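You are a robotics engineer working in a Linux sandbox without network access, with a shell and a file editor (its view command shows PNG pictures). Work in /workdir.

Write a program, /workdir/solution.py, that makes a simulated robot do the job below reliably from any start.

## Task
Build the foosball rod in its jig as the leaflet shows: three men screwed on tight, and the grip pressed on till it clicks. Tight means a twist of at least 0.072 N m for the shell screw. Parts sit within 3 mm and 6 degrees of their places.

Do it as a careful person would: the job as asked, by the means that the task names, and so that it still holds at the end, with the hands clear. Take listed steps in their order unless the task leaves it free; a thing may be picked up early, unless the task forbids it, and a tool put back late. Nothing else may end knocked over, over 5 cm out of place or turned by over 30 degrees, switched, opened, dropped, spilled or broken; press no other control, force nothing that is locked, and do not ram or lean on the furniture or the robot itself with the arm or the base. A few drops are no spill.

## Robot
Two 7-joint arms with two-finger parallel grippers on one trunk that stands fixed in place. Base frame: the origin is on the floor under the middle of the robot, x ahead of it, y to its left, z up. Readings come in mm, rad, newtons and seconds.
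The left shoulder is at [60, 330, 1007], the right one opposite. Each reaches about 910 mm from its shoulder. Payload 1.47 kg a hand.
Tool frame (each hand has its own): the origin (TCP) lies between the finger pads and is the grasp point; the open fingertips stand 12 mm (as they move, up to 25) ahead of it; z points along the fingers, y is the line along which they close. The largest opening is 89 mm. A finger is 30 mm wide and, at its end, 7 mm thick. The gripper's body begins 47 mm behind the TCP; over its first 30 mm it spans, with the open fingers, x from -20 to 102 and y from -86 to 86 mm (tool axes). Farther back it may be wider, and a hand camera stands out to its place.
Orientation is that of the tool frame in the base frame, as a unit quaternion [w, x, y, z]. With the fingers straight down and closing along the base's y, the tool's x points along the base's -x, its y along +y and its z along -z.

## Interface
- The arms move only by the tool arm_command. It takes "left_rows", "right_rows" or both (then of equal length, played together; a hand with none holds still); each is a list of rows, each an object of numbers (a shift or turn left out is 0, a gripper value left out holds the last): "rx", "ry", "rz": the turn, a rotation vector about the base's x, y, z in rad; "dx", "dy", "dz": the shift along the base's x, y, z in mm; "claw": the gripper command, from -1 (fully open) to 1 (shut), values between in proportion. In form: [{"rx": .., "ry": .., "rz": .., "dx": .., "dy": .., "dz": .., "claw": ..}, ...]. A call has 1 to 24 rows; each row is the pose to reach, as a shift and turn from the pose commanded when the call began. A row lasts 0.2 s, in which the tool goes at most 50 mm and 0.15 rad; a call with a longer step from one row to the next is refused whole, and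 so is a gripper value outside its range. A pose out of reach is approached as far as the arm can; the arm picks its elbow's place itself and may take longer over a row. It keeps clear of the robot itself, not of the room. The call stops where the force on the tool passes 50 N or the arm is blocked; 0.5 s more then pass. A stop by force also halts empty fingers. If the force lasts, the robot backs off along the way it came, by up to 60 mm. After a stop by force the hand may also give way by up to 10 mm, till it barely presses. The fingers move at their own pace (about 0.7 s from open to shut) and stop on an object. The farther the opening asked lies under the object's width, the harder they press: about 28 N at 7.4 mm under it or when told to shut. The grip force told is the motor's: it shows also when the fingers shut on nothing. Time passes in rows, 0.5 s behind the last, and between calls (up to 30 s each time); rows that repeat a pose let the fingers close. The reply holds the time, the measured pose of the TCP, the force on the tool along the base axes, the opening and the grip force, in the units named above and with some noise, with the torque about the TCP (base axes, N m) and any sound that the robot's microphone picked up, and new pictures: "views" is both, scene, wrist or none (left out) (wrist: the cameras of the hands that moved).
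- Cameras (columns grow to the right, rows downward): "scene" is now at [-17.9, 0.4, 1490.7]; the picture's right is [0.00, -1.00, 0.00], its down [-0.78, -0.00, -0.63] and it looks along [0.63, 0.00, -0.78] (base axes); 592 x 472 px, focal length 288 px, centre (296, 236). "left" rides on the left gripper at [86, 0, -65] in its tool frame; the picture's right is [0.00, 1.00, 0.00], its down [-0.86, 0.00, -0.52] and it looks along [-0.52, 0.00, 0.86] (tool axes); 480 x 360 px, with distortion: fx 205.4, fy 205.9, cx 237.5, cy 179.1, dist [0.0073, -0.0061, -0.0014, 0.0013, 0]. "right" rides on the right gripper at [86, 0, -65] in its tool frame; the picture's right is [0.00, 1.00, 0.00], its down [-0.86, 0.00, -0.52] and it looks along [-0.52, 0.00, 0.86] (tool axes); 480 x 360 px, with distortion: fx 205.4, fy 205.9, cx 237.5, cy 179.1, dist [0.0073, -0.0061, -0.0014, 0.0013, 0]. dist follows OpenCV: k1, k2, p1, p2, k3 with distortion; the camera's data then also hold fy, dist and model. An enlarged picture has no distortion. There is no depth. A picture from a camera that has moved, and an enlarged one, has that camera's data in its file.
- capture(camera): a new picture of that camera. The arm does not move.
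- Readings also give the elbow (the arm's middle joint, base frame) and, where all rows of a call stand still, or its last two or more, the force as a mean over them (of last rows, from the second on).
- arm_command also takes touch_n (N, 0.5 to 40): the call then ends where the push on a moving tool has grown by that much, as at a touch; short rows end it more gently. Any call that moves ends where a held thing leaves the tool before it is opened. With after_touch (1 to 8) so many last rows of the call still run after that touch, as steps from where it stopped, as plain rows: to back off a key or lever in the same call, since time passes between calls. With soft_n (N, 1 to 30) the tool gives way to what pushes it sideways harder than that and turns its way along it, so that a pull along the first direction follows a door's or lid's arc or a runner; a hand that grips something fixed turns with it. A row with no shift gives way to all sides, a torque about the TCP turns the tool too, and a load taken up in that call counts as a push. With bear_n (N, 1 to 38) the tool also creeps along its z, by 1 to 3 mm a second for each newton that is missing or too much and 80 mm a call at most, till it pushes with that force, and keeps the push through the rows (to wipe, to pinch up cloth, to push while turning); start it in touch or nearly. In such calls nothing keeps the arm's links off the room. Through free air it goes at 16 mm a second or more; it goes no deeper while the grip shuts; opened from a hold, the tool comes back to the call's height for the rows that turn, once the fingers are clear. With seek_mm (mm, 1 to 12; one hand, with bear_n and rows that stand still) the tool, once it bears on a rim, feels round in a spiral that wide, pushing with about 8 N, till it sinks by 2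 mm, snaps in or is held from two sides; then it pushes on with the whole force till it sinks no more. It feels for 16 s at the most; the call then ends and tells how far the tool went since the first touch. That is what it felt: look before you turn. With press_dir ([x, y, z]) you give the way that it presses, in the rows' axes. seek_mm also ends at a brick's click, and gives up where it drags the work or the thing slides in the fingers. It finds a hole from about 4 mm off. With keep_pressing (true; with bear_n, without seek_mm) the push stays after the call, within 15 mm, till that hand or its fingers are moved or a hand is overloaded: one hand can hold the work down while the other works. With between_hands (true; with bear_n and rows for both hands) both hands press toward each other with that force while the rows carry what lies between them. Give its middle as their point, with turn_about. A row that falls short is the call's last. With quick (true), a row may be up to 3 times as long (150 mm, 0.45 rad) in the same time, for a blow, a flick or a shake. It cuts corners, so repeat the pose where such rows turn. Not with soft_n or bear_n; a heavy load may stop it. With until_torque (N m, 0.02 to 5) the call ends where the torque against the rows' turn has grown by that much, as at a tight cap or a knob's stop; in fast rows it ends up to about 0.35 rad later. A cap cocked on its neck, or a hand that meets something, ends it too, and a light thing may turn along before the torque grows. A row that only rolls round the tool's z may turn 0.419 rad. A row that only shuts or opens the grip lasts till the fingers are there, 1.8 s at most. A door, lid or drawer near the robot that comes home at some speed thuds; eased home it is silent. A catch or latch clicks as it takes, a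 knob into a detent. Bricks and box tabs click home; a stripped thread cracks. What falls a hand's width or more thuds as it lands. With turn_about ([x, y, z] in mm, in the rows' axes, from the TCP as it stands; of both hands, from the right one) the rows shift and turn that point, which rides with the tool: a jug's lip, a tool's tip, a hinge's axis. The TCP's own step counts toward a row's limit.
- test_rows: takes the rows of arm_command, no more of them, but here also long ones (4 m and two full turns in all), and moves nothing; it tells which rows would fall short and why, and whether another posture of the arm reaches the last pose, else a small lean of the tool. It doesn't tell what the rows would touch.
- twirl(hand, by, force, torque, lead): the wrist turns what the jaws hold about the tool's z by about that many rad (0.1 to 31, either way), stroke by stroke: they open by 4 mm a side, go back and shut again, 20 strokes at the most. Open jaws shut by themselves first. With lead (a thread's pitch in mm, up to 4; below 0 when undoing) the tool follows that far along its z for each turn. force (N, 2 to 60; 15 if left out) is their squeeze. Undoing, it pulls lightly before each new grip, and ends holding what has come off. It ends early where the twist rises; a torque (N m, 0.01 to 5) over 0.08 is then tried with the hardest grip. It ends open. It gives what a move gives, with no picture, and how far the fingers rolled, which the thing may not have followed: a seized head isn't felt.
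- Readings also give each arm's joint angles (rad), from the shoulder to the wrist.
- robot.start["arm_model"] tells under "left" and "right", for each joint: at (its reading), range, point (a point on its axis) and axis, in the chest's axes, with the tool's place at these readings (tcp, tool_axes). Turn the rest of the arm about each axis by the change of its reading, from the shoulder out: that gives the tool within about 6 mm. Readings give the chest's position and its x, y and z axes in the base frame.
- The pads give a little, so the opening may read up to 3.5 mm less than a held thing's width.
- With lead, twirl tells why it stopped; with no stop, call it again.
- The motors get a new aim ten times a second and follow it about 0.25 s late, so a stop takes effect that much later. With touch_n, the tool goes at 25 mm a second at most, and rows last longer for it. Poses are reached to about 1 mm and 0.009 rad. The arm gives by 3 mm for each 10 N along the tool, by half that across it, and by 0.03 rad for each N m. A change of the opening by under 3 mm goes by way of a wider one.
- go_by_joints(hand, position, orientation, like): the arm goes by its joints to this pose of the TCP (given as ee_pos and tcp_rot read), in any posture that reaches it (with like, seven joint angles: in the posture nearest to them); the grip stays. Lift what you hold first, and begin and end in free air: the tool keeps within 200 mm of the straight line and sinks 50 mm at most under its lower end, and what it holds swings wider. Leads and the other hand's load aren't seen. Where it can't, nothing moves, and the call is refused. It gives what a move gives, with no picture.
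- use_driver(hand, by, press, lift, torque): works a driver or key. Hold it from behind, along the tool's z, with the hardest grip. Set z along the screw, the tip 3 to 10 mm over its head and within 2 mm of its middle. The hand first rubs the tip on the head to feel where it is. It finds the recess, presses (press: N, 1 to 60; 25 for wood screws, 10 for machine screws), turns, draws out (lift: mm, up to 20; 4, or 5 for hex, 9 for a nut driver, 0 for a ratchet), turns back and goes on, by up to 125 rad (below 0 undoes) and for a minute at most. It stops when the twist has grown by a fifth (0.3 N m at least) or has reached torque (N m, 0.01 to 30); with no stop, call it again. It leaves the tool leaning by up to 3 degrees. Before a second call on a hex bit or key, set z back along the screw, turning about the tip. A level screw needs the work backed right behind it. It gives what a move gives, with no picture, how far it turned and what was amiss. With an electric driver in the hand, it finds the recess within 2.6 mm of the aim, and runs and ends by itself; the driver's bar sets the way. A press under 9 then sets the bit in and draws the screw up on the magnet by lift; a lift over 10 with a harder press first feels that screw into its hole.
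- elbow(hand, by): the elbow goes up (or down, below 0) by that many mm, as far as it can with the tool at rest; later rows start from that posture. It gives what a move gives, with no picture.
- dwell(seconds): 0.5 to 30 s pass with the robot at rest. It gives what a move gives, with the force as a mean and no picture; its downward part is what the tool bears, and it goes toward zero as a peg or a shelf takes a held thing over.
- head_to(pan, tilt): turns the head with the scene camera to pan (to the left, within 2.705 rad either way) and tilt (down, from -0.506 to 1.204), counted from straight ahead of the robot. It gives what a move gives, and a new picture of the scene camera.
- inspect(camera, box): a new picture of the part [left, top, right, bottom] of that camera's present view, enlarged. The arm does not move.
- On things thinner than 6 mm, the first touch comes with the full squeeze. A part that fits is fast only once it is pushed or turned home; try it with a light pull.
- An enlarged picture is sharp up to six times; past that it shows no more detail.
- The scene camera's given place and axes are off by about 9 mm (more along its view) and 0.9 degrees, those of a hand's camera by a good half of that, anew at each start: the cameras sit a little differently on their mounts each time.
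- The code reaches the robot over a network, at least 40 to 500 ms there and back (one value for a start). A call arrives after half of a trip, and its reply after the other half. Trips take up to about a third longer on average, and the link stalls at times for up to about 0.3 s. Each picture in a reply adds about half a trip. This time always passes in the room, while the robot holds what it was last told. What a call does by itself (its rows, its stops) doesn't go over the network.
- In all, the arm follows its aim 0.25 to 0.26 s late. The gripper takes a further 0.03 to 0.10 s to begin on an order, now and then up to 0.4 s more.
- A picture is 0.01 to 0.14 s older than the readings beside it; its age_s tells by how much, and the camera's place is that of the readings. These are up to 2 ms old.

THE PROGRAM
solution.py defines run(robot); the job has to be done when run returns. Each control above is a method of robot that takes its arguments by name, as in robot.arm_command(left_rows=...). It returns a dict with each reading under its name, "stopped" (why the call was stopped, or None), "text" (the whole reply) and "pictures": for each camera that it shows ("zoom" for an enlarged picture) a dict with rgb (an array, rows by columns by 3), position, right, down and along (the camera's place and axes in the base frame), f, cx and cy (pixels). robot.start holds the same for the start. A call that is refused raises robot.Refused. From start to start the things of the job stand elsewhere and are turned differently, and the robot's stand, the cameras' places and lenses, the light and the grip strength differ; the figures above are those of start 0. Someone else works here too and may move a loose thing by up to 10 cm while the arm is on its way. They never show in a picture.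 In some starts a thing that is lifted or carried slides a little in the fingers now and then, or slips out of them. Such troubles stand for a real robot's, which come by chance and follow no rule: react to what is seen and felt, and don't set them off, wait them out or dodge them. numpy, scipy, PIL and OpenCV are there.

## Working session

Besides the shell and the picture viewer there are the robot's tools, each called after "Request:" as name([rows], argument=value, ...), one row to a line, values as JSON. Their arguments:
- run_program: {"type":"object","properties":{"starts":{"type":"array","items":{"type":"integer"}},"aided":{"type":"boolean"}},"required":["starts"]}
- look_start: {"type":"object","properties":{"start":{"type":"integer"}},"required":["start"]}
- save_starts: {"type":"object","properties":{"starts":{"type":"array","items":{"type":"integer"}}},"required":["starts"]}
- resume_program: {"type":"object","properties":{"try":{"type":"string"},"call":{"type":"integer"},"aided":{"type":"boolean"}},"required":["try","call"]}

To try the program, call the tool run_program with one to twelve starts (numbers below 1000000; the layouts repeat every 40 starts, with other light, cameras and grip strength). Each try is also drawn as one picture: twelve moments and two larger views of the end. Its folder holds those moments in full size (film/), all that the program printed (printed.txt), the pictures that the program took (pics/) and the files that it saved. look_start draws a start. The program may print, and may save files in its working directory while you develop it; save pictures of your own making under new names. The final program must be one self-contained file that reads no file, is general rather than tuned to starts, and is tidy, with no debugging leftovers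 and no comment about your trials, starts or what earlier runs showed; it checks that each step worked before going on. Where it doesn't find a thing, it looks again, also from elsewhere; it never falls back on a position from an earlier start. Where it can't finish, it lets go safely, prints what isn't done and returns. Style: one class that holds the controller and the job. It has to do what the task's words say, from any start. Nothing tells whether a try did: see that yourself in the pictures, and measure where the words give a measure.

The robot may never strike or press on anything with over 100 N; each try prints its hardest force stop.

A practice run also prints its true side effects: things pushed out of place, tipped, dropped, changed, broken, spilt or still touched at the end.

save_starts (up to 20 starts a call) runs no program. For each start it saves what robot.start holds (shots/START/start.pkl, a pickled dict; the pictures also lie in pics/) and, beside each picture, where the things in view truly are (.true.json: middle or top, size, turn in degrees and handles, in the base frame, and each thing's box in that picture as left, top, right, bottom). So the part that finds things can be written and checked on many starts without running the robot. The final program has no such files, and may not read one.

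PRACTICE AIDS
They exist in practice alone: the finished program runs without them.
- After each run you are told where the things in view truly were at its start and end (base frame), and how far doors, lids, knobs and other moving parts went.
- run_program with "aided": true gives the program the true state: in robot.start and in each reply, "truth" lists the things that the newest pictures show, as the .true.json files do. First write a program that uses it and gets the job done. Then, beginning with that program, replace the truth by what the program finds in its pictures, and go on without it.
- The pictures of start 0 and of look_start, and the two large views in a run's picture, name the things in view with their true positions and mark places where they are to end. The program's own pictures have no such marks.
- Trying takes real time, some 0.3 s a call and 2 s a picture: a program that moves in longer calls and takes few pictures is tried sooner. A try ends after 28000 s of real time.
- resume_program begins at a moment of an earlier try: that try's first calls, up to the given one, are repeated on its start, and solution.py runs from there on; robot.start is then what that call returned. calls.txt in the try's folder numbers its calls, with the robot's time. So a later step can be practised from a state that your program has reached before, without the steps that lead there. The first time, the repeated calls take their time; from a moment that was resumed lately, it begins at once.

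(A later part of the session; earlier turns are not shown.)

```bash
cd /workdir/dev; sed -n 294,310p p2_models.py; cat p3_core.py
```

```text
        low = max(guess - rim + 1, 1)
        k = low + int(np.argmax(fall[low:min(guess + rim - 1, len(fall) - 1)]))
        return step * (k + np.clip(peak_offset(*fall[k - 1:k + 2]), -1, 1))

    # The label's near edge is not used: the plate's bright rim runs beside it.
    x = edge(white[row + rim // 2:row + size[0] - rim // 2].mean(0), column + size[1]) - half[0]
    along = white[:, column + rim:column + size[1] - rim].mean(1)
    first, last = edge(-along, row), edge(along, row + size[0])
    if abs(last - first - LABEL_SIZE[1]) > 1.0 + 1.5 / pixels_per_mm(view, frame[:3, 3]):
        return None
    return project(view, origin + frame[:3, :3] @ (x, (first + last) / 2, 0))


def turned_patterns(pattern, count, span=2 * np.pi):
    """A square pattern turned about its middle, with each turn's angle."""
    middle = (pattern.shape[0] - 1) / 2
    for angle in (np.arange(count) - count // 2) * span / count:
def reach_margin(hand, tool, wrist_flipped=False):
    """How much farther the arm could stretch at this pose of the tool."""
    toward = tool[:3, 3] - WRIST_BACK * tool[:3, 2] - SHOULDER[hand]
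    aside = unit(toward - (toward @ tool[:3, 2]) * tool[:3, 2])
    return ARM_REACH - np.linalg.norm(toward + WRIST_ASIDE * (aside if wrist_flipped else -aside))


def raised(hand, tool, lift):
    """The pose lifted, and drawn in where the arm would be too short for that."""
    higher = shifted(tool, UP * lift)
    short = min(reach_margin(hand, tool), 25) - reach_margin(hand, higher)
    return shifted(higher, 1.5 * max(short, 0) * unit((SHOULDER[hand] - tool[:3, 3]) * (1, 1, 0)))


def bearing(hand, tool):
    """The direction from the shoulder to the wrist."""
    x, y, _ = tool[:3, 3] - WRIST_BACK * tool[:3, 2] - SHOULDER[hand]
    return np.arctan2(y, x)


def wrist_twist(hand, tool):
    return wrap(heading_and_lean(tool)[0] - bearing(hand, tool))


def within_reach(hand, tool):
    """The arm gets there with the last joint off its stops and the wrist still bent."""
    toward = unit(tool[:3, 3] - WRIST_BACK * tool[:3, 2] - SHOULDER[hand])
    margin = reach_margin(hand, tool)
    return (6 < margin < ARM_REACH - 170 and abs(wrist_twist(hand, tool)) < 2.65
            and np.arcsin(toward @ tool[:3, 2]) < np.interp(margin, (0, 100, 300), (0.85, 0.5, 0.15)))


def strain(hand, tool):
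    return 0.15 * abs(wrist_twist(hand, tool)) + max(25 - reach_margin(hand, tool), 0) / 25


def grasp_options(thing, square):
    """Ways to grip a resting thing: cost, tool pose and the width between the fingers.

    Square ones hold it as it has to be held to be fitted or used.
    """
    frame = thing.pose @ pose(rotation=turn((upper_roll(thing), 0, 0)))
    headings, rolls = (0, np.pi), (0, 0.1, -0.1)
    pitches = [(pitch, 0) for pitch in np.linspace(-0.6, 0.6, 9)]  # each with the grasp's offset across the pads
    depths, least, lift = (12.0, 7.0), 3.5, 1.5
    if is_standing(thing):
        frame, headings, rolls = pose(apply(thing.pose, (24, 0, 0))), np.arange(24) * np.pi / 12, [0]
        spots, depths, least = [(0, (0, 0, 0), 2 * HEAD_RADIUS)], (6.0, 4.0), 4.0
    elif thing.kind == "screw":
        spots, rolls, depths, least, lift = [(0, (24, 0, 0), 2 * HEAD_RADIUS)], (0, 0.15, -0.15), [6.0], 1.0, 0.3
        if square:  # with the fingers' lower corner, so that the hand can stand it up
            headings, rolls, pitches = [np.pi], [0], [(1.0, 12), (1.1, 12)]
        else:
            headings = np.add.outer(headings, (0, 0.3, -0.3)).ravel()
            pitches = [(0.09, 0), (0.09, 12), (0.09, -12), (-0.09, 12), (-0.09, -12), (0.5, 12), (-0.5, -12)]
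            spots.append((1.0, (SCREW_LENGTH / 2, 0, 0), SCREW_LENGTH))
    elif thing.kind == "driver":
        spots = [(abs(x + 58) / 10, (x, 0, 0), HANDLE_WIDTH) for x in (-58, -48, -75)[:1 if square else 3]]
        rolls = np.linspace(-0.45, 0.45, 7)
        if square:
            headings, pitches, depths = [np.pi], [(-0.27, 0)], [12.0]
    elif thing.kind == "grip":
        spots = [(abs(x + 15) / 40, (x, 0, 0), GRIP_WIDTH) for x in (-15, 0, -30, 15, 30)[:3 if square else 5]]
        rolls, least, lift = np.linspace(-0.44, 0.44, 9), 3.0, 1.1
        if square:
            headings, pitches = [np.pi], pitches[2:-2]
    else:
        torso = apply(inverse(frame) @ thing.pose, BODIES[thing.kind][0])
        width, top, least = np.ptp(torso[:, 1]), torso[:, 2].max(), 1.0
        y = torso[:, 1].max() - width / 2
        spots = [(abs(x + 5) / 40, (x, y, top), width) for x in ((-5, -15, 5, -25) if width > 20 else (-20, -5))]
        if width > 20:
            spots += [(2.0, (39, 0, top), 22.0), (2.0, (-56, 0, top), 23.0)]
        if square and is_overturned(thing):
            spots = []
        elif square:
            headings, rolls, pitches = [0], [0], [(0, 0), (0.12, 0), (-0.12, 0)]
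            spots = [(0, (-26, 0, top), width)]
            if thing.kind == "back":
                spots, depths, lift = [(abs(x + 2) / 40, (x, 0, top), width) for x in (-2, -14)], [12.0], 4.8
        elif is_overturned(thing):
            pitches.append((1.1, 8))
    cloud = apply(thing.pose, CLOUDS[thing.kind])
    floors = [(normal, (cloud @ normal).min() + lift) for normal in (UP, frame[:3, 2])]
    for (cost, point, width), heading, (pitch, aside), roll, depth in product(spots, headings, pitches, rolls, depths):
        rotation = frame[:3, :3] @ tool_axes(heading + (width == SCREW_LENGTH) * np.pi / 2) @ turn((roll, 0, 0)) @ turn((0, pitch, 0))
        tool = pose(apply(frame, point) + rotation @ (aside, 0, depth - finger_reach(width)), rotation)
        tips = apply(tool, corners((-15, 15), np.array([-1, 1]) * (width / 2 + 11), [finger_reach(width)]))
        if rotation[2, 2] < -0.3:
            back = max(0, *((level - (tips @ normal).min()) / -(rotation[:, 2] @ normal) for normal, level in floors))
            if depth - back >= least and (depth == depths[0] or back == 0):
                lean = np.abs(np.arcsin(rotation[2, :2])) @ (3, 5)
                yield cost + lean + abs(aside) / 12 + (depths[0] - depth) / 4, tool @ pose((0, 0, -back)), width


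def held_as(thing, tool):
    """The thing's pose in the tool's frame, once the pads have centred it and turned its sides square to them."""
    in_hand = inverse(tool) @ thing.pose
    if abs(in_hand[1, 0]) < 0.9:
        x, across = unit(in_hand[:3, 0] * (1, 0, 1)), np.array([0.0, 1.0, 0.0])
        if thing.kind in SHELLS and abs(in_hand[1, 2]) > 0.7:
            y = np.cross(across * np.sign(in_hand[1, 2]), x)
        else:
            y = across * np.copysign(1, in_hand[1, 1])
        in_hand[:3, :3] = np.c_[x, y, np.cross(x, y)]
    sides = apply(in_hand, np.vstack(BODIES[thing.kind][:4]))[:, 1]
    return shifted(in_hand, (0, -(sides.min() + sides.max()) / 2, 0))


def way_out(tool):
    """Upward, but without moving the fingers toward what lies between them."""
    return unit(UP - tool[2, 1] * tool[:3, 1])


def driving_pose(in_hand, tip, azimuth):
    """The tool's pose that holds the screwdriver upright on a point, the fingers pointing to azimuth."""
    x, y, _ = STANDING.T @ in_hand[2, :3]
    rotation = turn(UP * (azimuth - np.arctan2(y, x))) @ STANDING.T
    return pose(tip - rotation @ DRIVER_TIP, rotation) @ inverse(in_hand)


def outward(hand, point):
    return np.arctan2(*(point - SHOULDER[hand])[1::-1])


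def azimuth_of(tool):
    return np.arctan2(tool[1, 2], tool[0, 2])


def driving_span(hand, head):
    """How far the hand can circle round a screw to either side."""
    return max((span for span in np.arange(0.5, 1.12, 0.05) if reach_margin(
        hand, driving_pose(DRIVER_IN_HAND, head + UP * 10, outward(hand, head) + span), True) > 8), default=0.0)


def cheapest(plans):
    return min(filter(None, plans), key=lambda plan: plan.cost, default=None)


class Trouble(Exception):
    """A step has not worked."""


class Slipped(Trouble):
    """A thing has left the fingers."""


class OutOfReach(Trouble):
    """An arm has fallen short of a pose."""


class RodBuilder:
    """The controller and the job."""

    def __init__(self, robot):
        self.robot = robot
        self.readings = dict(robot.start)
        self.cameras = dict(robot.start["pictures"])
        self.mounts = {}
        for hand in HANDS:
            view = make_view(self.cameras[hand])
            self.mounts[hand] = inverse(self.tool(hand)) @ pose(view.position, view.axes)
        self.mount_error = {camera: np.zeros(6) for camera in CAMERAS}
        self.sightings = []
        self.jig = None
        self.things = []
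        self.surveyed = False
        self.last_seen = []
        self.leaflet = []
        self.clutter = np.zeros((0, 3))
        self.held = {hand: None for hand in HANDS}
        self.failed_grasps = []
        self.holes_tried = set()
        self.driver_home = None
        self.heard = ""

    # ---------------------------------------------------------------- readings

    def call(self, control, **arguments):
        reply = getattr(self.robot, control)(**arguments)
        self.readings.update(reply)
        self.heard += reply.get("heard", "")
        return reply

    def tool(self, hand):
        w, x, y, z = self.readings[hand + "_tcp_rot"]
        return pose(self.readings[hand + "_ee_pos"], Rotation.from_quat([x, y, z, w]).as_matrix())

    def opening(self, hand):
        return self.readings[hand + "_gripper_width"]

    def force(self, hand):
        return np.array(self.readings[hand + "_contact_force"])

    def in_jig(self, point):
        return apply(inverse(self.jig), point)

    # ------------------------------------------------------------------ motion

    def path(self, hand, goal):
        """The poses on the way to a goal, by share of the way, and the turn that it takes."""
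        start = self.tool(hand)
        (heading, lean), (end_heading, end_lean) = heading_and_lean(start), heading_and_lean(goal)
        twist = SIDE[hand] * self.readings[hand + "_joint angles"][6]
        twist += wrap(wrist_twist(hand, start) - twist)
        change = wrap(end_heading - heading)
        if abs(change) > 0.5:
            change = wrist_twist(hand, goal) - twist + bearing(hand, goal) - bearing(hand, start)

        def at(share):
            return pose(start[:3, 3] + share * (goal[:3, 3] - start[:3, 3]),
                        tool_axes(heading + share * change, lean + share * (end_lean - lean)))

        return at, np.hypot(change, 1.3 * np.linalg.norm(end_lean - lean))

    def move(self, goals, step=40.0, hold=0, opening=None, **options):
        """Moves the hands together in straight lines; gives why they stopped early, or None."""
        paths = {hand: self.path(hand, goal) for hand, goal in goals.items()}
        count = max(max(angle / 0.13, np.linalg.norm(at(1)[:3, 3] - at(0)[:3, 3]) / step)
                    for at, angle in paths.values())
        shares = np.r_[np.linspace(0, 1, int(count) + 2), np.ones(hold)]
        for first in range(0, len(shares) - 1, 22):
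            rows = {hand + "_rows": [make_row(at(shares[first]), at(share), opening)
                                     for share in shares[first + 1:first + 23]]
                    for hand, (at, _) in paths.items()}
            stopped = self.call("arm_command", **rows, **options)["stopped"]
            if stopped:
                return stopped
        return None

    def go(self, goals, **options):
        """A move through free air, which has to arrive."""
        for _ in range(3):
            stopped = self.move(goals, **options)
            self.check_load()
            if stopped and "force" in stopped:
                raise Trouble("a hand met something on its way")
            if all(gap(self.tool(hand), goal) < 5 for hand, goal in goals.items()):
                return
        raise OutOfReach("a pose is out of reach")

    def swing_to(self, hand, goal, wrist_bend=None):
        """Goes by the joints, which also brings the elbow back up."""
        margins, margin = (0, 160, 330, 450), reach_margin(hand, goal)
        shoulder, elbow = (np.interp(margin, margins, angles)
                           for angles in ((1.1, 0.43, -0.06, -0.5), (0.7, 1.89, 2.56, 2.9)))
        like = [-SIDE[hand] * bearing(hand, goal), shoulder, 0, elbow, 0,
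                wrist_bend or np.pi - shoulder - elbow, SIDE[hand] * wrist_twist(hand, goal)]
        x, y, z, w = Rotation.from_matrix(goal[:3, :3]).as_quat().tolist()
        try:
            self.call("go_by_joints", hand=hand, position=goal[:3, 3].tolist(), orientation=[w, x, y, z],
                      like=[float(angle) for angle in like])
        except self.robot.Refused:
            pass
        self.check_load()
        if gap(self.tool(hand), goal) > 10:
            self.go({hand: goal})

    def follow(self, hand, poses, **options):
        """Passes through poses that lie no more than a row apart."""
        start = self.tool(hand)
        return self.call("arm_command", **{hand + "_rows": [make_row(start, at) for at in poses]}, **options)["stopped"]

    def above(self, hand, tool, level):
        """The pose lifted until all that the hand carries is over a level."""
        return raised(hand, tool, max(level - self.lowest(hand, tool), 0.0))

    def rise(self, hand, level):
        goal = self.above(hand, self.tool(hand), level)
        if gap(goal, self.tool(hand)) > 3:
            self.go({hand: goal}, step=30)

    def dip(self, hand, goal):
        """How much lower the hand's load hangs on the way to a goal than at both ends."""
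        at, _ = self.path(hand, goal)
        hangs = np.array([at(share)[2, 3] - self.lowest(hand, at(share)) for share in np.linspace(0, 1, 9)])
        return np.max(hangs - np.linspace(hangs[0], hangs[-1], 9))

    def travel(self, hand, goal, opening=None, alone=True):
        """Up, across over whatever stands in between, and down to the goal."""
        other = HANDS[hand == "left"]
        if alone:
            self.park(other)
        level = self.top_between(self.tool(hand)[:3, 3], goal[:3, 3]) + 12
        if self.held[hand] or gap(self.tool(hand), goal) < 110:
            try:
                self.rise(hand, level + self.dip(hand, goal))
                self.go({hand: self.above(hand, goal, level + self.dip(hand, goal))}, opening=opening, hold=1)
                if gap(self.tool(hand), goal) > 3:
                    self.go({hand: goal}, step=15, hold=1)
                return
            except OutOfReach:
                pass
        self.rise(hand, level + SWING_SAG)
        self.swing_to(hand, self.above(hand, goal, level + SWING_SAG))
        self.go({hand: goal}, step=25, opening=opening, hold=1)

    def park(self, *hands):
        for hand in hands:
            goal = pose(PARKING[hand], tool_axes(SIDE[hand] * np.pi / 2))
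            if gap(self.tool(hand), goal) > 20:
                self.rise(hand, self.top_between(self.tool(hand)[:3, 3], PARKING[hand]) + 12 + SWING_SAG)
                self.swing_to(hand, goal)

    def lowest(self, hand, tool):
        points = hand_corners(30.0)
        if self.held[hand]:
            points = np.vstack([points, apply(self.held[hand].in_hand, CLOUDS[self.held[hand].kind])])
        return apply(tool, points)[:, 2].min()

    def top_between(self, start, end):
        if self.jig is None:
            return -np.inf
        points = self.obstacles()
        way = (end - start)[:2]
        share = np.clip((points[:, :2] - start[:2]) @ way / max(way @ way, 1e-9), 0, 1)
        near = np.linalg.norm(points[:, :2] - start[:2] - np.outer(share, way), axis=1) < 110
        near &= points[:, 2] < self.jig[2, 3] + 60
        return points[near, 2].max(initial=self.jig[2, 3] + 15)

    def obstacles(self, but=None):
        held = [but, *self.held.values()]
        return np.vstack([apply(self.jig, FIXTURE_CLOUD), self.clutter] + [
            apply(thing.pose, CLOUDS[thing.kind]) for thing in self.things
            if not any(thing is other for other in held)])

    def check_load(self):
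        for hand, thing in self.held.items():
            if thing and self.opening(hand) < thing.gripped_width - 3.5:
                thing.pose, self.held[hand] = self.held_pose(hand), None
                raise Slipped(f"the {NAMES[thing.kind]} slipped out of the {hand} hand")

    # ----------------------------------------------------------------- looking

    def aim(self, camera):
        """The camera's view as it stands now, without taking a picture."""
        picture = dict(self.cameras[camera])
        if camera in HANDS:
            place = self.tool(camera) @ self.mounts[camera]
            picture.update(zip(("right", "down", "along", "position"), place[:3].T))
        return make_view(picture, self.mount_error[camera])

    def enlarge(self, camera, middle, zoom):
        size = np.array(self.cameras[camera]["rgb"].shape[1::-1])
        half = size / 2 / np.clip(zoom, 1, 6)
        middle = np.clip(middle, half, size - half)
        box = np.clip(np.round([*(middle - half), *(middle + half)]), 0, [*size, *size])
        picture = self.call("inspect", camera=camera, box=box.tolist())["pictures"]["zoom"]
        view = make_view(picture, self.mount_error[camera])
        if camera in HANDS:
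            view.hidden = [apply(self.tool(camera), box_corners(box + FINGER_MARGIN))
                           for box in finger_boxes(self.opening(camera))]
        return view

    def look(self, camera, points):
        """An enlarged picture that holds these points."""
        view = self.aim(camera)
        size = np.array(view.rgb.shape[1::-1])
        pixels = np.clip(project(view, points), 0, size)
        low, high = pixels.min(0), pixels.max(0)
        return self.enlarge(camera, (low + high) / 2, (size / np.maximum(high - low, 1)).min())

    # ------------------------------------------------------------- calibration

    def sight_label(self, camera, index, window):
        frame = self.jig @ pose(LABELS[index])
        half = np.array(LABEL_SIZE) / 2 + window
        if not in_picture(self.aim(camera), project(self.aim(camera), frame[:3, 3]), 20):
            return False
        view = self.look(camera, apply(frame, corners(*np.c_[-half, half], [0])))
        pixel = find_label(view, frame, window, 0.4 if camera == "scene" else 0.15)
        if pixel is not None:
            self.sightings.append((camera, {**view.picture, "rgb": None}, index, pixel))
            self.adjust()
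        return pixel is not None

    def adjust(self):
        """Fits the jig's pose and the cameras' mounting errors to all sightings of its labels."""
        spread = np.array([5.0, 5.0, 5.0, 0.008, 0.008, 0.008])

        def misses(values):
            jig, errors = flat(values[:3], values[3]), dict(zip(CAMERAS, values[4:].reshape(3, 6)))
            result = [errors[camera] / spread / (1.5 if camera == "scene" else 1) for camera in CAMERAS]
            result.append([(values[2] - USUAL_HEIGHT) / 15, values[3]])
            for camera, picture, index, pixel in self.sightings:
                view, label = make_view(picture, errors[camera]), apply(jig, LABELS[index])
                miss = (project(view, label) - pixel) / 0.6
                result.append(miss / (1 + (miss / 4) ** 2) ** 0.25)
            return np.concatenate(result)

        first = np.r_[self.jig[:3, 3], yaw_of(self.jig), np.ravel([self.mount_error[c] for c in CAMERAS])]
        values = least_squares(misses, first, x_scale=np.r_[3, 3, 3, 0.006, np.tile(spread, 3)]).x
        self.jig = flat(values[:3], values[3])
        self.mount_error = dict(zip(CAMERAS, values[4:].reshape(3, 6)))

    def turn_head(self, pan, tilt):
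        self.cameras["scene"] = self.call("head_to", pan=pan, tilt=tilt)["pictures"]["scene"]

    def locate_jig(self):
        for pan, tilt in ((0.0, 0.85), (0.4, 0.85), (-0.4, 0.85), (0.0, 0.6)):
            self.turn_head(pan, tilt)
            self.jig, self.sightings = find_jig(self.aim("scene"), USUAL_HEIGHT), []
            if self.jig is not None and sum(self.sight_label("scene", i, 45) for i in (1, 0, 2)) >= 2:
                return
        self.jig = None
        raise Trouble("the jig is not to be seen")

    def calibrate(self, hand):
        """Looks at two of the jig's labels from all round, to learn how the hand's camera sits."""
        pair = (1, 1 + int(SIDE[hand]))
        middle = apply(self.jig, LABELS[list(pair)].mean(0))
        heading, count = outward(hand, middle), 0
        for index, (twist, lean, distance) in enumerate((
                (2.3, 0, 240), (0.8, 0.35, 170), (-0.8, -0.35, 260), (-2.3, 0, 170),
                (-1.5, 0.3, 220), (0, 0, 170), (1.5, -0.3, 220))):
            rotation = tool_axes(heading - SIDE[hand] * twist, turn(UP * heading)[:, 0] * lean)
            tool = pose(middle - rotation @ apply(self.mounts[hand], (0, 0, distance)), rotation)
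            if within_reach(hand, tool):
                self.travel(hand, tool)
                self.call("dwell", seconds=0.5)
                for label in pair:
                    count += self.sight_label(hand, label, np.interp(count, (0, 2, 5), (40, 32, 8)))
            if count >= 8:
                return
        raise Trouble(f"the {hand} camera does not find the jig's labels")

    def table_views(self):
        """The whole table in enlarged pictures of the scene camera."""
        view = self.aim("scene")
        pixels = project(view, apply(self.jig, corners(*TABLE, [-PLATE_THICK])))
        size = np.array(view.rgb.shape[1::-1])
        low, high = np.clip(pixels.min(0) - 4, 0, size), np.clip(pixels.max(0) + 4, 0, size)
        zoom = min(size[1] / (high[1] - low[1]), 4.5)
        width = size[0] / zoom
        count = int(np.ceil((high[0] - low[0] - 12) / (width - 12)))
        return [self.enlarge("scene", (column, (low[1] + high[1]) / 2), zoom)
                for column in np.linspace(low[0] + width / 2, high[0] - width / 2, count)]
```

```bash
cd /workdir/dev; sed -n 1,460p p4_job.py
```

```text
    # ------------------------------------------------------------ what is where

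    def support(self, points):
        """The height of the jig or the table under points."""
        x, y, _ = np.moveaxis(self.in_jig(points), -1, 0)
        return self.jig[2, 3] + np.max([np.where((a < x) & (x < b) & (c < y) & (y < d), top, -PLATE_THICK)
                                        for (a, b), (c, d), top in FIXTURES], 0)

    def loose(self, *kinds):
        return [thing for thing in self.things if thing.kind in kinds and not thing.done]

    def missing(self, *kinds):
        return [kind for kind in kinds if sum(thing.kind == kind for thing in self.things) < KIT[kind]]

    def known_bodies(self, leeway=0.0, bodies=BODIES):
        """All that is known to be there. The leeway widens loose things, and the long screwdriver most."""
        return self.leaflet + [apply(self.jig, mark) for mark in FIXTURE_MARKS] + [
            grown(apply(thing.pose, body), leeway * (0.5 if thing.done else 4 if thing.kind == "driver" else 1))
            for thing in self.things for body in bodies[thing.kind]]

    def recognise(self, views, table, half):
        """Enters the things that rest squarely in the views; after the first time, those that have not moved."""
        earlier = self.loose(*KIT)
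        self.things = [thing for thing in self.things if thing.done or thing.kind == "rod"]

        def add(found):
            for thing in found:
                middle = middle_of(thing)
                same = [old for old in earlier if old.sure and old.kind == thing.kind
                        and np.linalg.norm(middle_of(old) - middle) < 7 and abs(old.pose[:3, 0] @ thing.pose[:3, 0]) > 0.98]
                if (same or not self.surveyed) and self.missing(thing.kind) and all(
                        np.linalg.norm(middle - middle_of(other)) > (9 if other.kind == "screw" else 20)
                        for other in self.things):
                    self.things.append(same[0] if same else thing)

        add(find_drivers(views, table, half, self.support))
        add(find_red_parts(views, table, half, self.support))
        add(find_screws(views, table, half, self.support, self.known_bodies()))
        for old in earlier:
            if not any(old is thing for thing in self.things):
                self.last_seen.append((old.kind, np.r_[middle_of(old)[:2], self.support(middle_of(old)) + 10]))
        self.surveyed = True

    def views_of(self, point, radius, distance, across):
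        """Pictures of a spot from above and from both sides along a level direction."""
        views = []
        for side in (0.6, 0, -0.6):
            hand = self.view_from(point, unit(UP + side * across), distance)
            if hand:
                views.append(self.look(hand, point + corners((-radius, radius), (-radius, radius), [0])))
        return views

    def locate_rod(self, rod, views):
        """Finds the rod where it has come to lie, and measures both its ends from close by."""
        guess, ends = find_rod(views, self.jig), []
        if guess is None:
            raise Trouble("the rod is not to be seen")
        rod.pose = guess
        for model, end in (("rod end", (-430, 0, 0)), ("bumper", (430, 0, 0))):
            close = self.views_of(apply(guess, end), 60, 200, guess[:3, 1])
            sight = unit(apply(guess, end) - views[0].position)
            fits = [fit_outline(close, MODELS[model], shifted(guess, depth * sight + along * guess[:3, 0]),
                                (4, 4, 4, 0.001, 0.001, 0.001), (3, 1.5, 1, 0.7))
                    for depth, along in product(range(-28, 29, 4), range(-10, 11, 5))]
            place, share = max(fits, key=lambda fit: fit[1] * (self.in_jig(apply(fit[0], end))[2] > 5 - PLATE_THICK))
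            if share < 0.5:
                raise Trouble("an end of the rod is not to be seen")
            ends.append(apply(place, end))
        rotation = turn(swing(guess[:3, 0], ends[1] - ends[0])) @ guess[:3, :3]
        rod.pose, rod.sure = pose(ends[1] - rotation @ end, rotation), True
        if self.in_jig(ends)[:, 0].min() > 55 and gap(rod.pose, self.rod_rest()) > 5:
            for shell in self.things:  # the falling rod may have knocked them out of their nests
                shell.done = False

    def examine(self, point, kinds):
        """Enters what lies at a spot of the missing things of some kinds."""
        radius, distance = {"screw": (40, 170), "driver": (130, 250)}.get(kinds[0], (85, 210))
        views = self.views_of(point, radius, distance, self.jig[:3, 1])

        def search(kind, centre):
            known = self.known_bodies(3.0, NOT_RED) if kind == "screw" else self.known_bodies(1.0)
            return search_pose(views, kind, centre, self.support, [] if kind == "driver" else known)

        while len(views) > 1 and self.missing(*kinds):
            first, _ = max((search(kind, point) for kind in self.missing(*kinds)), key=lambda fit: fit[1])
            thing, score = search(first.kind, middle_of(first))
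            if score < (1.25 if thing.kind == "screw" else 1.15) or any(
                    np.linalg.norm(middle_of(thing) - middle_of(other)) < 6 for other in self.things):
                return
            self.things.append(thing)

    def look_for_strays(self, views, frame, half, hints=()):
        """Examines what the views show of missing things round a frame's origin, then the hinted spots."""
        for kinds in (("driver",), (*SHELLS, "grip"), ("screw",)):
            examined, near = [], 8 * SEARCH[kinds[0]][1]
            while self.missing(*kinds) and len(examined) < 8:
                points = find_patches(views, kinds[0], frame, half, self.known_bodies(1.5))[:len(examined) + 3]
                points += [point for kind, point in hints if kind in self.missing(*kinds)]
                points = [point for point in points if all(np.linalg.norm(point - other) > near for other in examined)]
                if not points:
                    break
                examined.append(points[0])
                self.examine(points[0], kinds)

    def survey(self):
        """Finds all that lies loose on the table."""
        self.park(*HANDS)
        views = self.table_views()
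        table = shifted(self.jig, -UP * PLATE_THICK)
        middle, half = table @ pose((*np.mean(TABLE, 1), 0)), np.ptp(TABLE, axis=1) / 2
        if not any(thing.kind == "rod" for thing in self.things):
            self.things.append(make_thing("rod", self.rod_rest()))
        for rod in self.loose("rod"):
            if not rod.sure:
                self.locate_rod(rod, views)
        leaflet = find_leaflet(views, table)
        self.leaflet = [] if leaflet is None else [apply(leaflet, LEAFLET)]
        self.recognise(views, middle, half)

        def mark_clutter():
            points = find_clutter(views, table, self.known_bodies() + [apply(self.jig, body) for body in FIXTURE_BODIES])
            self.clutter = points if leaflet is None else np.vstack([points, apply(leaflet, LEAFLET_CLOUD)])

        mark_clutter()
        if self.missing(*KIT):
            self.look_for_strays(views, middle, half, self.last_seen[::-1])
            mark_clutter()
        self.last_seen = [(kind, point) for kind, point in self.last_seen if self.missing(kind)]

    def view_from(self, point, facing, distance):
        """Brings a hand's camera in front of a point of a surface; gives that hand, or None."""
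        obstacles, options = tree_of(self.obstacles()), []
        for hand, twist, pitch in product(HANDS, np.linspace(-2.4, 2.4, 13), np.linspace(-0.25, 1.25, 7)):
            rotation = tool_axes(outward(hand, point) + twist) @ turn((0, pitch, 0))
            tool = pose(point - rotation @ apply(self.mounts[hand], (0, 0, distance)), rotation)
            frontal = -facing @ rotation @ self.mounts[hand][:3, 2]
            if frontal > 0.35 and within_reach(hand, tool):
                options.append((0.1 * abs(twist) + 0.8 * abs(pitch) - frontal, hand, tool))
        for _, hand, tool in sorted(options, key=lambda option: option[0]):
            if self.clearance(tool, 45, obstacles) > 9:
                self.travel(hand, tool, 45)
                return hand
        return None

    def find(self, kind):
        """The loose things of a kind. Where none is known, the head looks again, then the hands do."""
        if not self.loose(kind):
            self.survey()
        for x, y in product((100, -85), (140, -140, 435, -435)):
            frame, half = self.jig @ pose((x, y, -PLATE_THICK)), np.array([115, 175])
            hand = not self.loose(kind) and self.view_from(frame[:3, 3], UP, 290)
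            if hand:
                self.look_for_strays([self.look(hand, apply(frame, corners(*np.c_[-half, half], [0])))], frame, half)
        if not self.loose(kind):
            raise Trouble(f"no loose {NAMES[kind]} is to be seen")
        return self.loose(kind)

    def refit(self, hand, kind, guess, freedom, margin):
        """The pose of a thing that the hand's camera sees near a guess, and how much of it was seen."""
        view = self.look(hand, grown(apply(guess, np.vstack(DRIVER if kind == "driver" else MODELS[kind].parts)), margin))
        if self.held[hand] and gap(self.held_pose(hand), guess) > 1:
            view.hidden += bodies_of(self.held[hand].kind, self.held_pose(hand))
        reaches = [reach for reach in (16, 8, 4, 2, 1, 0.7) if reach <= margin]
        place, share = fit_outline([view], MODELS[kind], guess, freedom, reaches)
        return Record(pose=place, share=share, view=view)

    def look_closely(self, hand, thing):
        """Corrects the pose of a resting thing; gives the view."""
        margin = 4 if thing.stray and thing.kind == "screw" else 12
        model = "standing screw" if is_standing(thing) else thing.kind
        seen = self.refit(hand, model, thing.pose, level_freedom(thing, 6.0), margin)
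        if seen.share < 0.6 * min(thing.share, 0.85):
            thing.sure = False
            raise Trouble(f"the {NAMES[thing.kind]} is not where it was")
        thing.pose = seen.pose
        return seen.view

    # ---------------------------------------------------------------- planning

    def clearance(self, tool, opening, obstacles):
        """How far the hand at a pose keeps off the table and off a tree of points."""
        over_table = apply(tool, hand_corners(opening)[16:])[:, 2].min() - self.jig[2, 3] + PLATE_THICK
        boxes, room = hand_boxes(opening), over_table
        for group in (boxes[:2], boxes[2:6], boxes[6:]):
            if room > 0:
                low, high = group[:, 0].min(0) - 10, group[:, 1].max(0) + 10
                near = obstacles.query_ball_point(apply(tool, (low + high) / 2), np.linalg.norm(high - low) / 2)
                points = apply(inverse(tool), obstacles.data[near])
                room = min(room, box_clearance(group, points[np.all((points > low) & (points < high), 1)]))
        return room

    def plan(self, thing, goals=None, square=True, hands=HANDS, obstacles=None):
        """The best grasp that lifts a thing from where it rests and sets it at one of the goals, or None.

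        A goal is a cost and a pose; without goals the thing is only to be lifted.
        """
        points = self.obstacles(but=thing) if obstacles is None else obstacles
        beneath = points[:, 2] < apply(thing.pose, CLOUDS[thing.kind])[:, 2].min() + 1
        around = tree_of(points[~beneath | (np.linalg.norm(points - middle_of(thing), axis=1) > 70)])
        obstacles, best = tree_of(points), None
        for cost, tool, width in sorted(grasp_options(thing, square), key=lambda option: option[0]):
            failures = sum(max(3 - gap(tool, failed) / 50, 1) for failed in self.failed_grasps
                           if np.linalg.norm((tool - failed)[:3, 3]) < 25)
            able = [hand for hand in hands if within_reach(hand, tool)]
            if failures >= 5 or not able or best and cost + failures >= best.cost:
                continue
            rooms = {play: self.clearance(tool, width + play, around) for play in (14.0, 7.0)}
            tightness, play = min(((max(6 - room, 0) / 3 + (14 - play) / 10, play)
                                   for play, room in rooms.items() if room > 0.5), default=(0, None))
            if play is None:
                continue
            grasp = inverse(held_as(thing, tool))
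            ends = [(0, thing.pose, tool)] if goals is None else [(extra, goal, goal @ grasp) for extra, goal in goals]
            options = [(cost + failures + tightness + extra + strain(hand, tool) + strain(hand, end), hand, goal, end)
                       for extra, goal, end in ends for hand in able if within_reach(hand, end)]
            for total, hand, goal, end in sorted(options, key=lambda option: option[0]):
                if not (best and total >= best.cost) and (goals is None or self.clearance(
                        shifted(end, UP * (12 if square else 1.5)), width + 7, obstacles) > 0.5):
                    best = Record(cost=total, hand=hand, thing=thing, grasp=inverse(thing.pose) @ tool,
                                  width=width, opening=width + play, goal=goal)
        return best

    def free_spots(self, thing, rest):
        """Level frames off the rod's line where a thing so resting has room all round; the handiest first."""
        obstacles = self.obstacles(but=thing)
        spots = [(-58, y + 17 * way, 0, way * np.pi / 2) for y, way in product((-95, 95), (-1, 1)) if thing.kind in SHELLS]
        yaws = (np.pi / 2,) if thing.kind == "grip" else np.arange(4) * np.pi / 2
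        middle = self.in_jig(middle_of(thing))
        spots += sorted(product(range(-170, 200, 15), range(-570, 600, 30), [-PLATE_THICK], yaws),
                        key=lambda spot: np.linalg.norm(middle - spot[:3]))
        trees = {z: cKDTree(obstacles[obstacles[:, 2] > self.jig[2, 3] + z + 1][:, :2]) for z in (0, -PLATE_THICK)}
        for x, y, z, yaw in spots:
            spot = self.jig @ flat((x, y, z), yaw)
            points = apply(spot @ rest, CLOUDS[thing.kind][::7])
            across, along, _ = self.in_jig(points).T
            if (np.abs(across).min() > (45 if z else 30) and across.min() > TABLE[0][0] + 10
                    and np.abs(along).max() < TABLE[1][1] - 15 and trees[z].query(points[:, :2])[0].min() > 14):
                yield spot

    # ---------------------------------------------------------------- handling

    def set_opening(self, opening, *hands):
        self.call("arm_command", **{hand + "_rows": [make_row(pose(), pose(), opening)] for hand in hands})

    def nudge(self, hand, shift, step=5.0, **options):
        """A straight shift from the pose last commanded, without a turn."""
        count = min(int(np.linalg.norm(shift) / step) + 1, 24)
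        rows = [make_row(pose(), pose(np.multiply(shift, (i + 1) / count))) for i in range(count)]
        return self.call("arm_command", **{hand + "_rows": rows}, **options)["stopped"]

    def settle(self, hand, goal, tolerance, point=(0, 0, 25), axes=(1, 1, 0.5)):
        """Corrects the pose until a point of the tool is where it should be."""
        for attempt in range(10):
            tool = self.tool(hand)
            error = apply(goal, point) - apply(tool, point)
            twist = turn_vector(goal[:3, :3] @ tool[:3, :3].T)
            askew = np.abs(twist).max() > 0.007 + 0.001 * attempt
            if np.linalg.norm(error * axes) < tolerance * (1 + attempt / 10) and not askew:
                return
            if self.force(hand) @ unit(error) < -6:
                return
            rotation = turn(0.6 * twist * askew)
            shift = 0.7 * error - (rotation - np.eye(3)) @ tool[:3, :3] @ point
            self.call("arm_command", **{hand + "_rows": [make_row(pose(), pose(shift, rotation))] * 2})

    def pick(self, plan):
        hand, thing = plan.hand, plan.thing
        self.failed_grasps.append(thing.pose @ plan.grasp)
        self.travel(hand, raised(hand, thing.pose @ plan.grasp, 50), plan.opening)
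        self.look_closely(hand, thing)
        tool, thing.sure = thing.pose @ plan.grasp, False
        way = way_out(tool)
        self.go({hand: shifted(tool, way * 18)}, step=20)
        self.settle(hand, shifted(tool, way * 18), 1.0)
        touched = self.nudge(hand, tool[:3, 3] + way * 2 - self.tool(hand)[:3, 3], touch_n=4)
        if gap(self.tool(hand), tool) > 5:
            self.nudge(hand, way * 30, step=10)
            raise Trouble(f"the fingers landed on something at the {NAMES[thing.kind]}")
        if not touched:
            self.settle(hand, tool, 0.6, axes=(0.7, 0.7, 1))
        self.set_opening(0, hand)
        if not -3.5 < self.opening(hand) - plan.width < 3.9:
            raise Trouble(f"the fingers did not get the {NAMES[thing.kind]}")
        self.failed_grasps.pop()
        thing.in_hand = held_as(thing, self.tool(hand))
        thing.gripped_width, self.held[hand] = min(self.opening(hand), plan.width + 2), thing
        if thing.kind == "driver" and self.driver_home is None:
            self.driver_home = thing.pose
        self.nudge(hand, UP * 25, step=10)
        self.check_load()

    def held_pose(self, hand):
        return self.tool(hand) @ self.held[hand].in_hand

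    def carry(self, hand, place):
        self.travel(hand, place @ inverse(self.held[hand].in_hand))

    def look_in_hand(self, hand):
        thing = self.held[hand]
        model, freedom, margin = IN_HAND[thing.kind]
        seen = self.refit(hand, model, self.held_pose(hand), freedom, margin)
        if seen.share < 0.6:
            raise Trouble(f"the {NAMES[thing.kind]} has shifted in the fingers")
        thing.in_hand = inverse(self.tool(hand)) @ seen.pose

    def let_go(self, hand, play=7.0):
        thing = self.held[hand]
        thing.pose, self.held[hand] = self.held_pose(hand), None
        self.set_opening(thing.gripped_width + 1 + play, hand)
        self.nudge(hand, way_out(self.tool(hand)) * 45, step=10)

    def put_down(self, hand, place):
        thing = self.held[hand]
        self.carry(hand, shifted(place, UP * 12))
        self.nudge(hand, -UP * 18, step=3, touch_n=2.5)
        self.let_go(hand)
        thing.pose, thing.sure = place, True
        if place is self.driver_home:
            self.driver_home = None

    def put_away(self, hand):
        """Puts what a hand holds back in its place, or on a free spot if it has none within reach."""
        thing, obstacles = self.held[hand], tree_of(self.obstacles())
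        places = [self.driver_home] * (thing.kind == "driver") + [thing.pose] * (not thing.stray)
        rest = resting(thing)

        def is_handy(place):
            tool = shifted(place @ inverse(thing.in_hand), UP * 1.5)
            return within_reach(hand, tool) and self.clearance(tool, thing.gripped_width + 8, obstacles) > 0.5

        places = chain(places, (spot @ rest for spot in self.free_spots(thing, rest)))
        self.put_down(hand, next(filter(is_handy, places), thing.pose))

    def plan_aside(self, thing, **use):
        """A plan that moves a thing to a spot from where it can be taken up for a use, as given to plan."""
        obstacles, rest = self.obstacles(but=thing), resting(thing)
        if self.plan(thing, square=False) is None:
            return None
        onward = ((self.plan(make_thing(thing.kind, spot @ rest), obstacles=obstacles, **use), spot @ rest)
                  for spot in self.free_spots(thing, rest))
        goals = ((plan.cost, place) for plan, place in onward if plan)
        return next(filter(None, (self.plan(thing, list(islice(goals, 12)), False) for _ in range(4))), None)

    def drag_way(self, thing, points):
        """A level shift after which a thing can be gripped, or else one toward free room."""
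        cloud = apply(thing.pose, CLOUDS[thing.kind])
        walls = tree_of(points[points[:, 2] > cloud[:, 2].min() + 2, :2])

        def rooms(way):
            return [walls.query((cloud + share * way)[:, :2])[0].min() for share in (0, 0.15, 0.3, 0.6, 1)]

        def helps(way):
            return min(rooms(way)) > min(rooms(way)[0], 5) - 1 and self.plan(
                make_thing(thing.kind, shifted(thing.pose, way)), square=False, obstacles=points)

        def cost(way):
            distance = min(np.linalg.norm((middle_of(thing) + way - SHOULDER[hand])[:2]) for hand in HANDS)
            return max(distance - 720, 0) / 4 - np.sqrt(rooms(way)).sum()

        ways = [way for length in (20, 35, 60, 100) for way in sorted(np.c_[ring(length), np.zeros(16)], key=cost)
                if self.in_jig(cloud + way)[:, 0].min() > TABLE[0][0]]
        return next(filter(helps, ways), ways[0])

    def drag(self, thing):
        """Draws a thing that is hemmed in or too far off, with a corner of the shut fingers."""
        points, cloud = self.obstacles(but=thing), apply(thing.pose, CLOUDS[thing.kind])
        obstacles, way = tree_of(points), self.drag_way(thing, points)
        aim = middle_of(thing) + UP * 30 - unit(way) * 6 * (thing.kind in ("grip", "driver"))
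        spot, options = cloud[np.argmin(np.linalg.norm(cloud - aim, axis=1))], []
        for hand, heading, (pitch, aside) in product(HANDS, np.arange(16) * np.pi / 8, DRAG_LEANS):
            rotation = tool_axes(heading) @ turn((0, pitch, 0))
            tool = pose(spot + rotation @ (aside, 0, -finger_reach(0)), rotation)
            if within_reach(hand, tool) and within_reach(hand, shifted(tool, way)):
                room = min(self.clearance(shifted(tool, share * way), 0, obstacles) for share in (0, 0.5, 1))
                if room > 0.5:
                    options.append((strain(hand, tool) + pitch + aside / 14 - min(room, 5), hand, tool))
        if options:
            _, hand, tool = min(options, key=lambda option: option[0])
            thing.sure = False
            self.travel(hand, shifted(tool, UP * 20), 0)
            self.settle(hand, shifted(tool, UP * 20), 0.8)
            self.nudge(hand, -UP * 26, step=2, touch_n=3)
            self.nudge(hand, way, step=3, bear_n=3, press_dir=[0, 0, -1], touch_n=5)
            self.nudge(hand, UP * 40, step=10)

    def set_aside(self, things, **use):
        plan = cheapest(self.plan_aside(thing, **use) for thing in things)
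        if plan is None:
            self.drag(things[0])
            raise Trouble(f"the {NAMES[things[0].kind]} could not be gripped where it lay")
        self.pick(plan)
        self.put_down(plan.hand, plan.goal)

    def take(self, things, **use):
        """Takes up one of the things for a use, with a change of grip or of hand if need be."""
        for _ in range(3):
            plan = cheapest(self.plan(thing, **use) for thing in things)
            if plan:
                self.pick(plan)
                return plan
            self.set_aside(things, **use)
        raise Trouble(f"no {NAMES[things[0].kind]} can be taken up")

    def turn_over(self, shell):
        """Sets an overturned shell on its edge, so that it sinks down right side up."""
        spots = islice(self.free_spots(shell, RESTING[shell.kind]), 60)
        plan = self.take([shell], square=False,
                         goals=[(index / 40, spot @ toppling(shell)) for index, spot in enumerate(spots)])
        self.put_down(plan.hand, plan.goal)
        shell.sure = False
        self.survey()

    def clear_away(self, is_in_the_way):
        """Moves aside the loose parts that are in the way."""
        for _ in range(8):
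            thing = next(filter(is_in_the_way, self.loose(*SHELLS, "grip", "screw")), None)
            if thing is None:
                return
            if is_overturned(thing):
                self.turn_over(thing)
            else:
                self.set_aside([thing], goals=self.goals_of(thing.kind))
        raise Trouble("something stays in the way")

    def fetch(self, kind, **use):
        """Takes up a thing of a kind; one that has strayed comes first, as it may be in the way."""
        for thing in filter(is_overturned, self.find(kind)):
            self.turn_over(thing)
        things = self.find(kind)
        return self.take([thing for thing in things if thing.stray] or things, **use)

    def slide_in(self, hand, place, way, rim, pecks, point=(0, 0, 0)):
        """Brings the held part to its place along a direction; where it lands on a rim, it tries beside."""
        thing = self.held[hand]
        goal = place @ inverse(thing.in_hand)

        def push(length, force):
            self.nudge(hand, way * length, step=1.5, touch_n=force)
            self.check_load()
            return way @ (goal - self.tool(hand))[:3, 3]

        self.go({hand: shifted(goal, -way * (rim + 3))}, step=10)
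        for offset in pecks @ np.linalg.svd(way[None])[2][1:]:
            self.settle(hand, shifted(goal, offset - way * (rim + 2.5)), 0.4,
                        apply(thing.in_hand, point), 1 - 0.6 * np.abs(way))
            short = push(rim + 5, 3)
            if 0.4 * rim < short < rim - 1:
                short = push(short + 2, 6)
            if short < rim / 2:
                return True
            self.nudge(hand, -way * (rim + 3 - short))
        self.nudge(hand, -way * 10)
        return False

    def feel_height(self, hand, point, force, opening=0.0):
        """Lowers the fingertips on a spot; gives how much higher than the point they met something."""
        tool = pose(point + UP * finger_reach(opening), self.tool(hand)[:3, :3])
        tool = shifted(tool, UP * (point[2] - self.lowest(hand, tool) + 0.25))
        self.go({hand: shifted(tool, UP * 16)}, opening=opening, hold=3)
```

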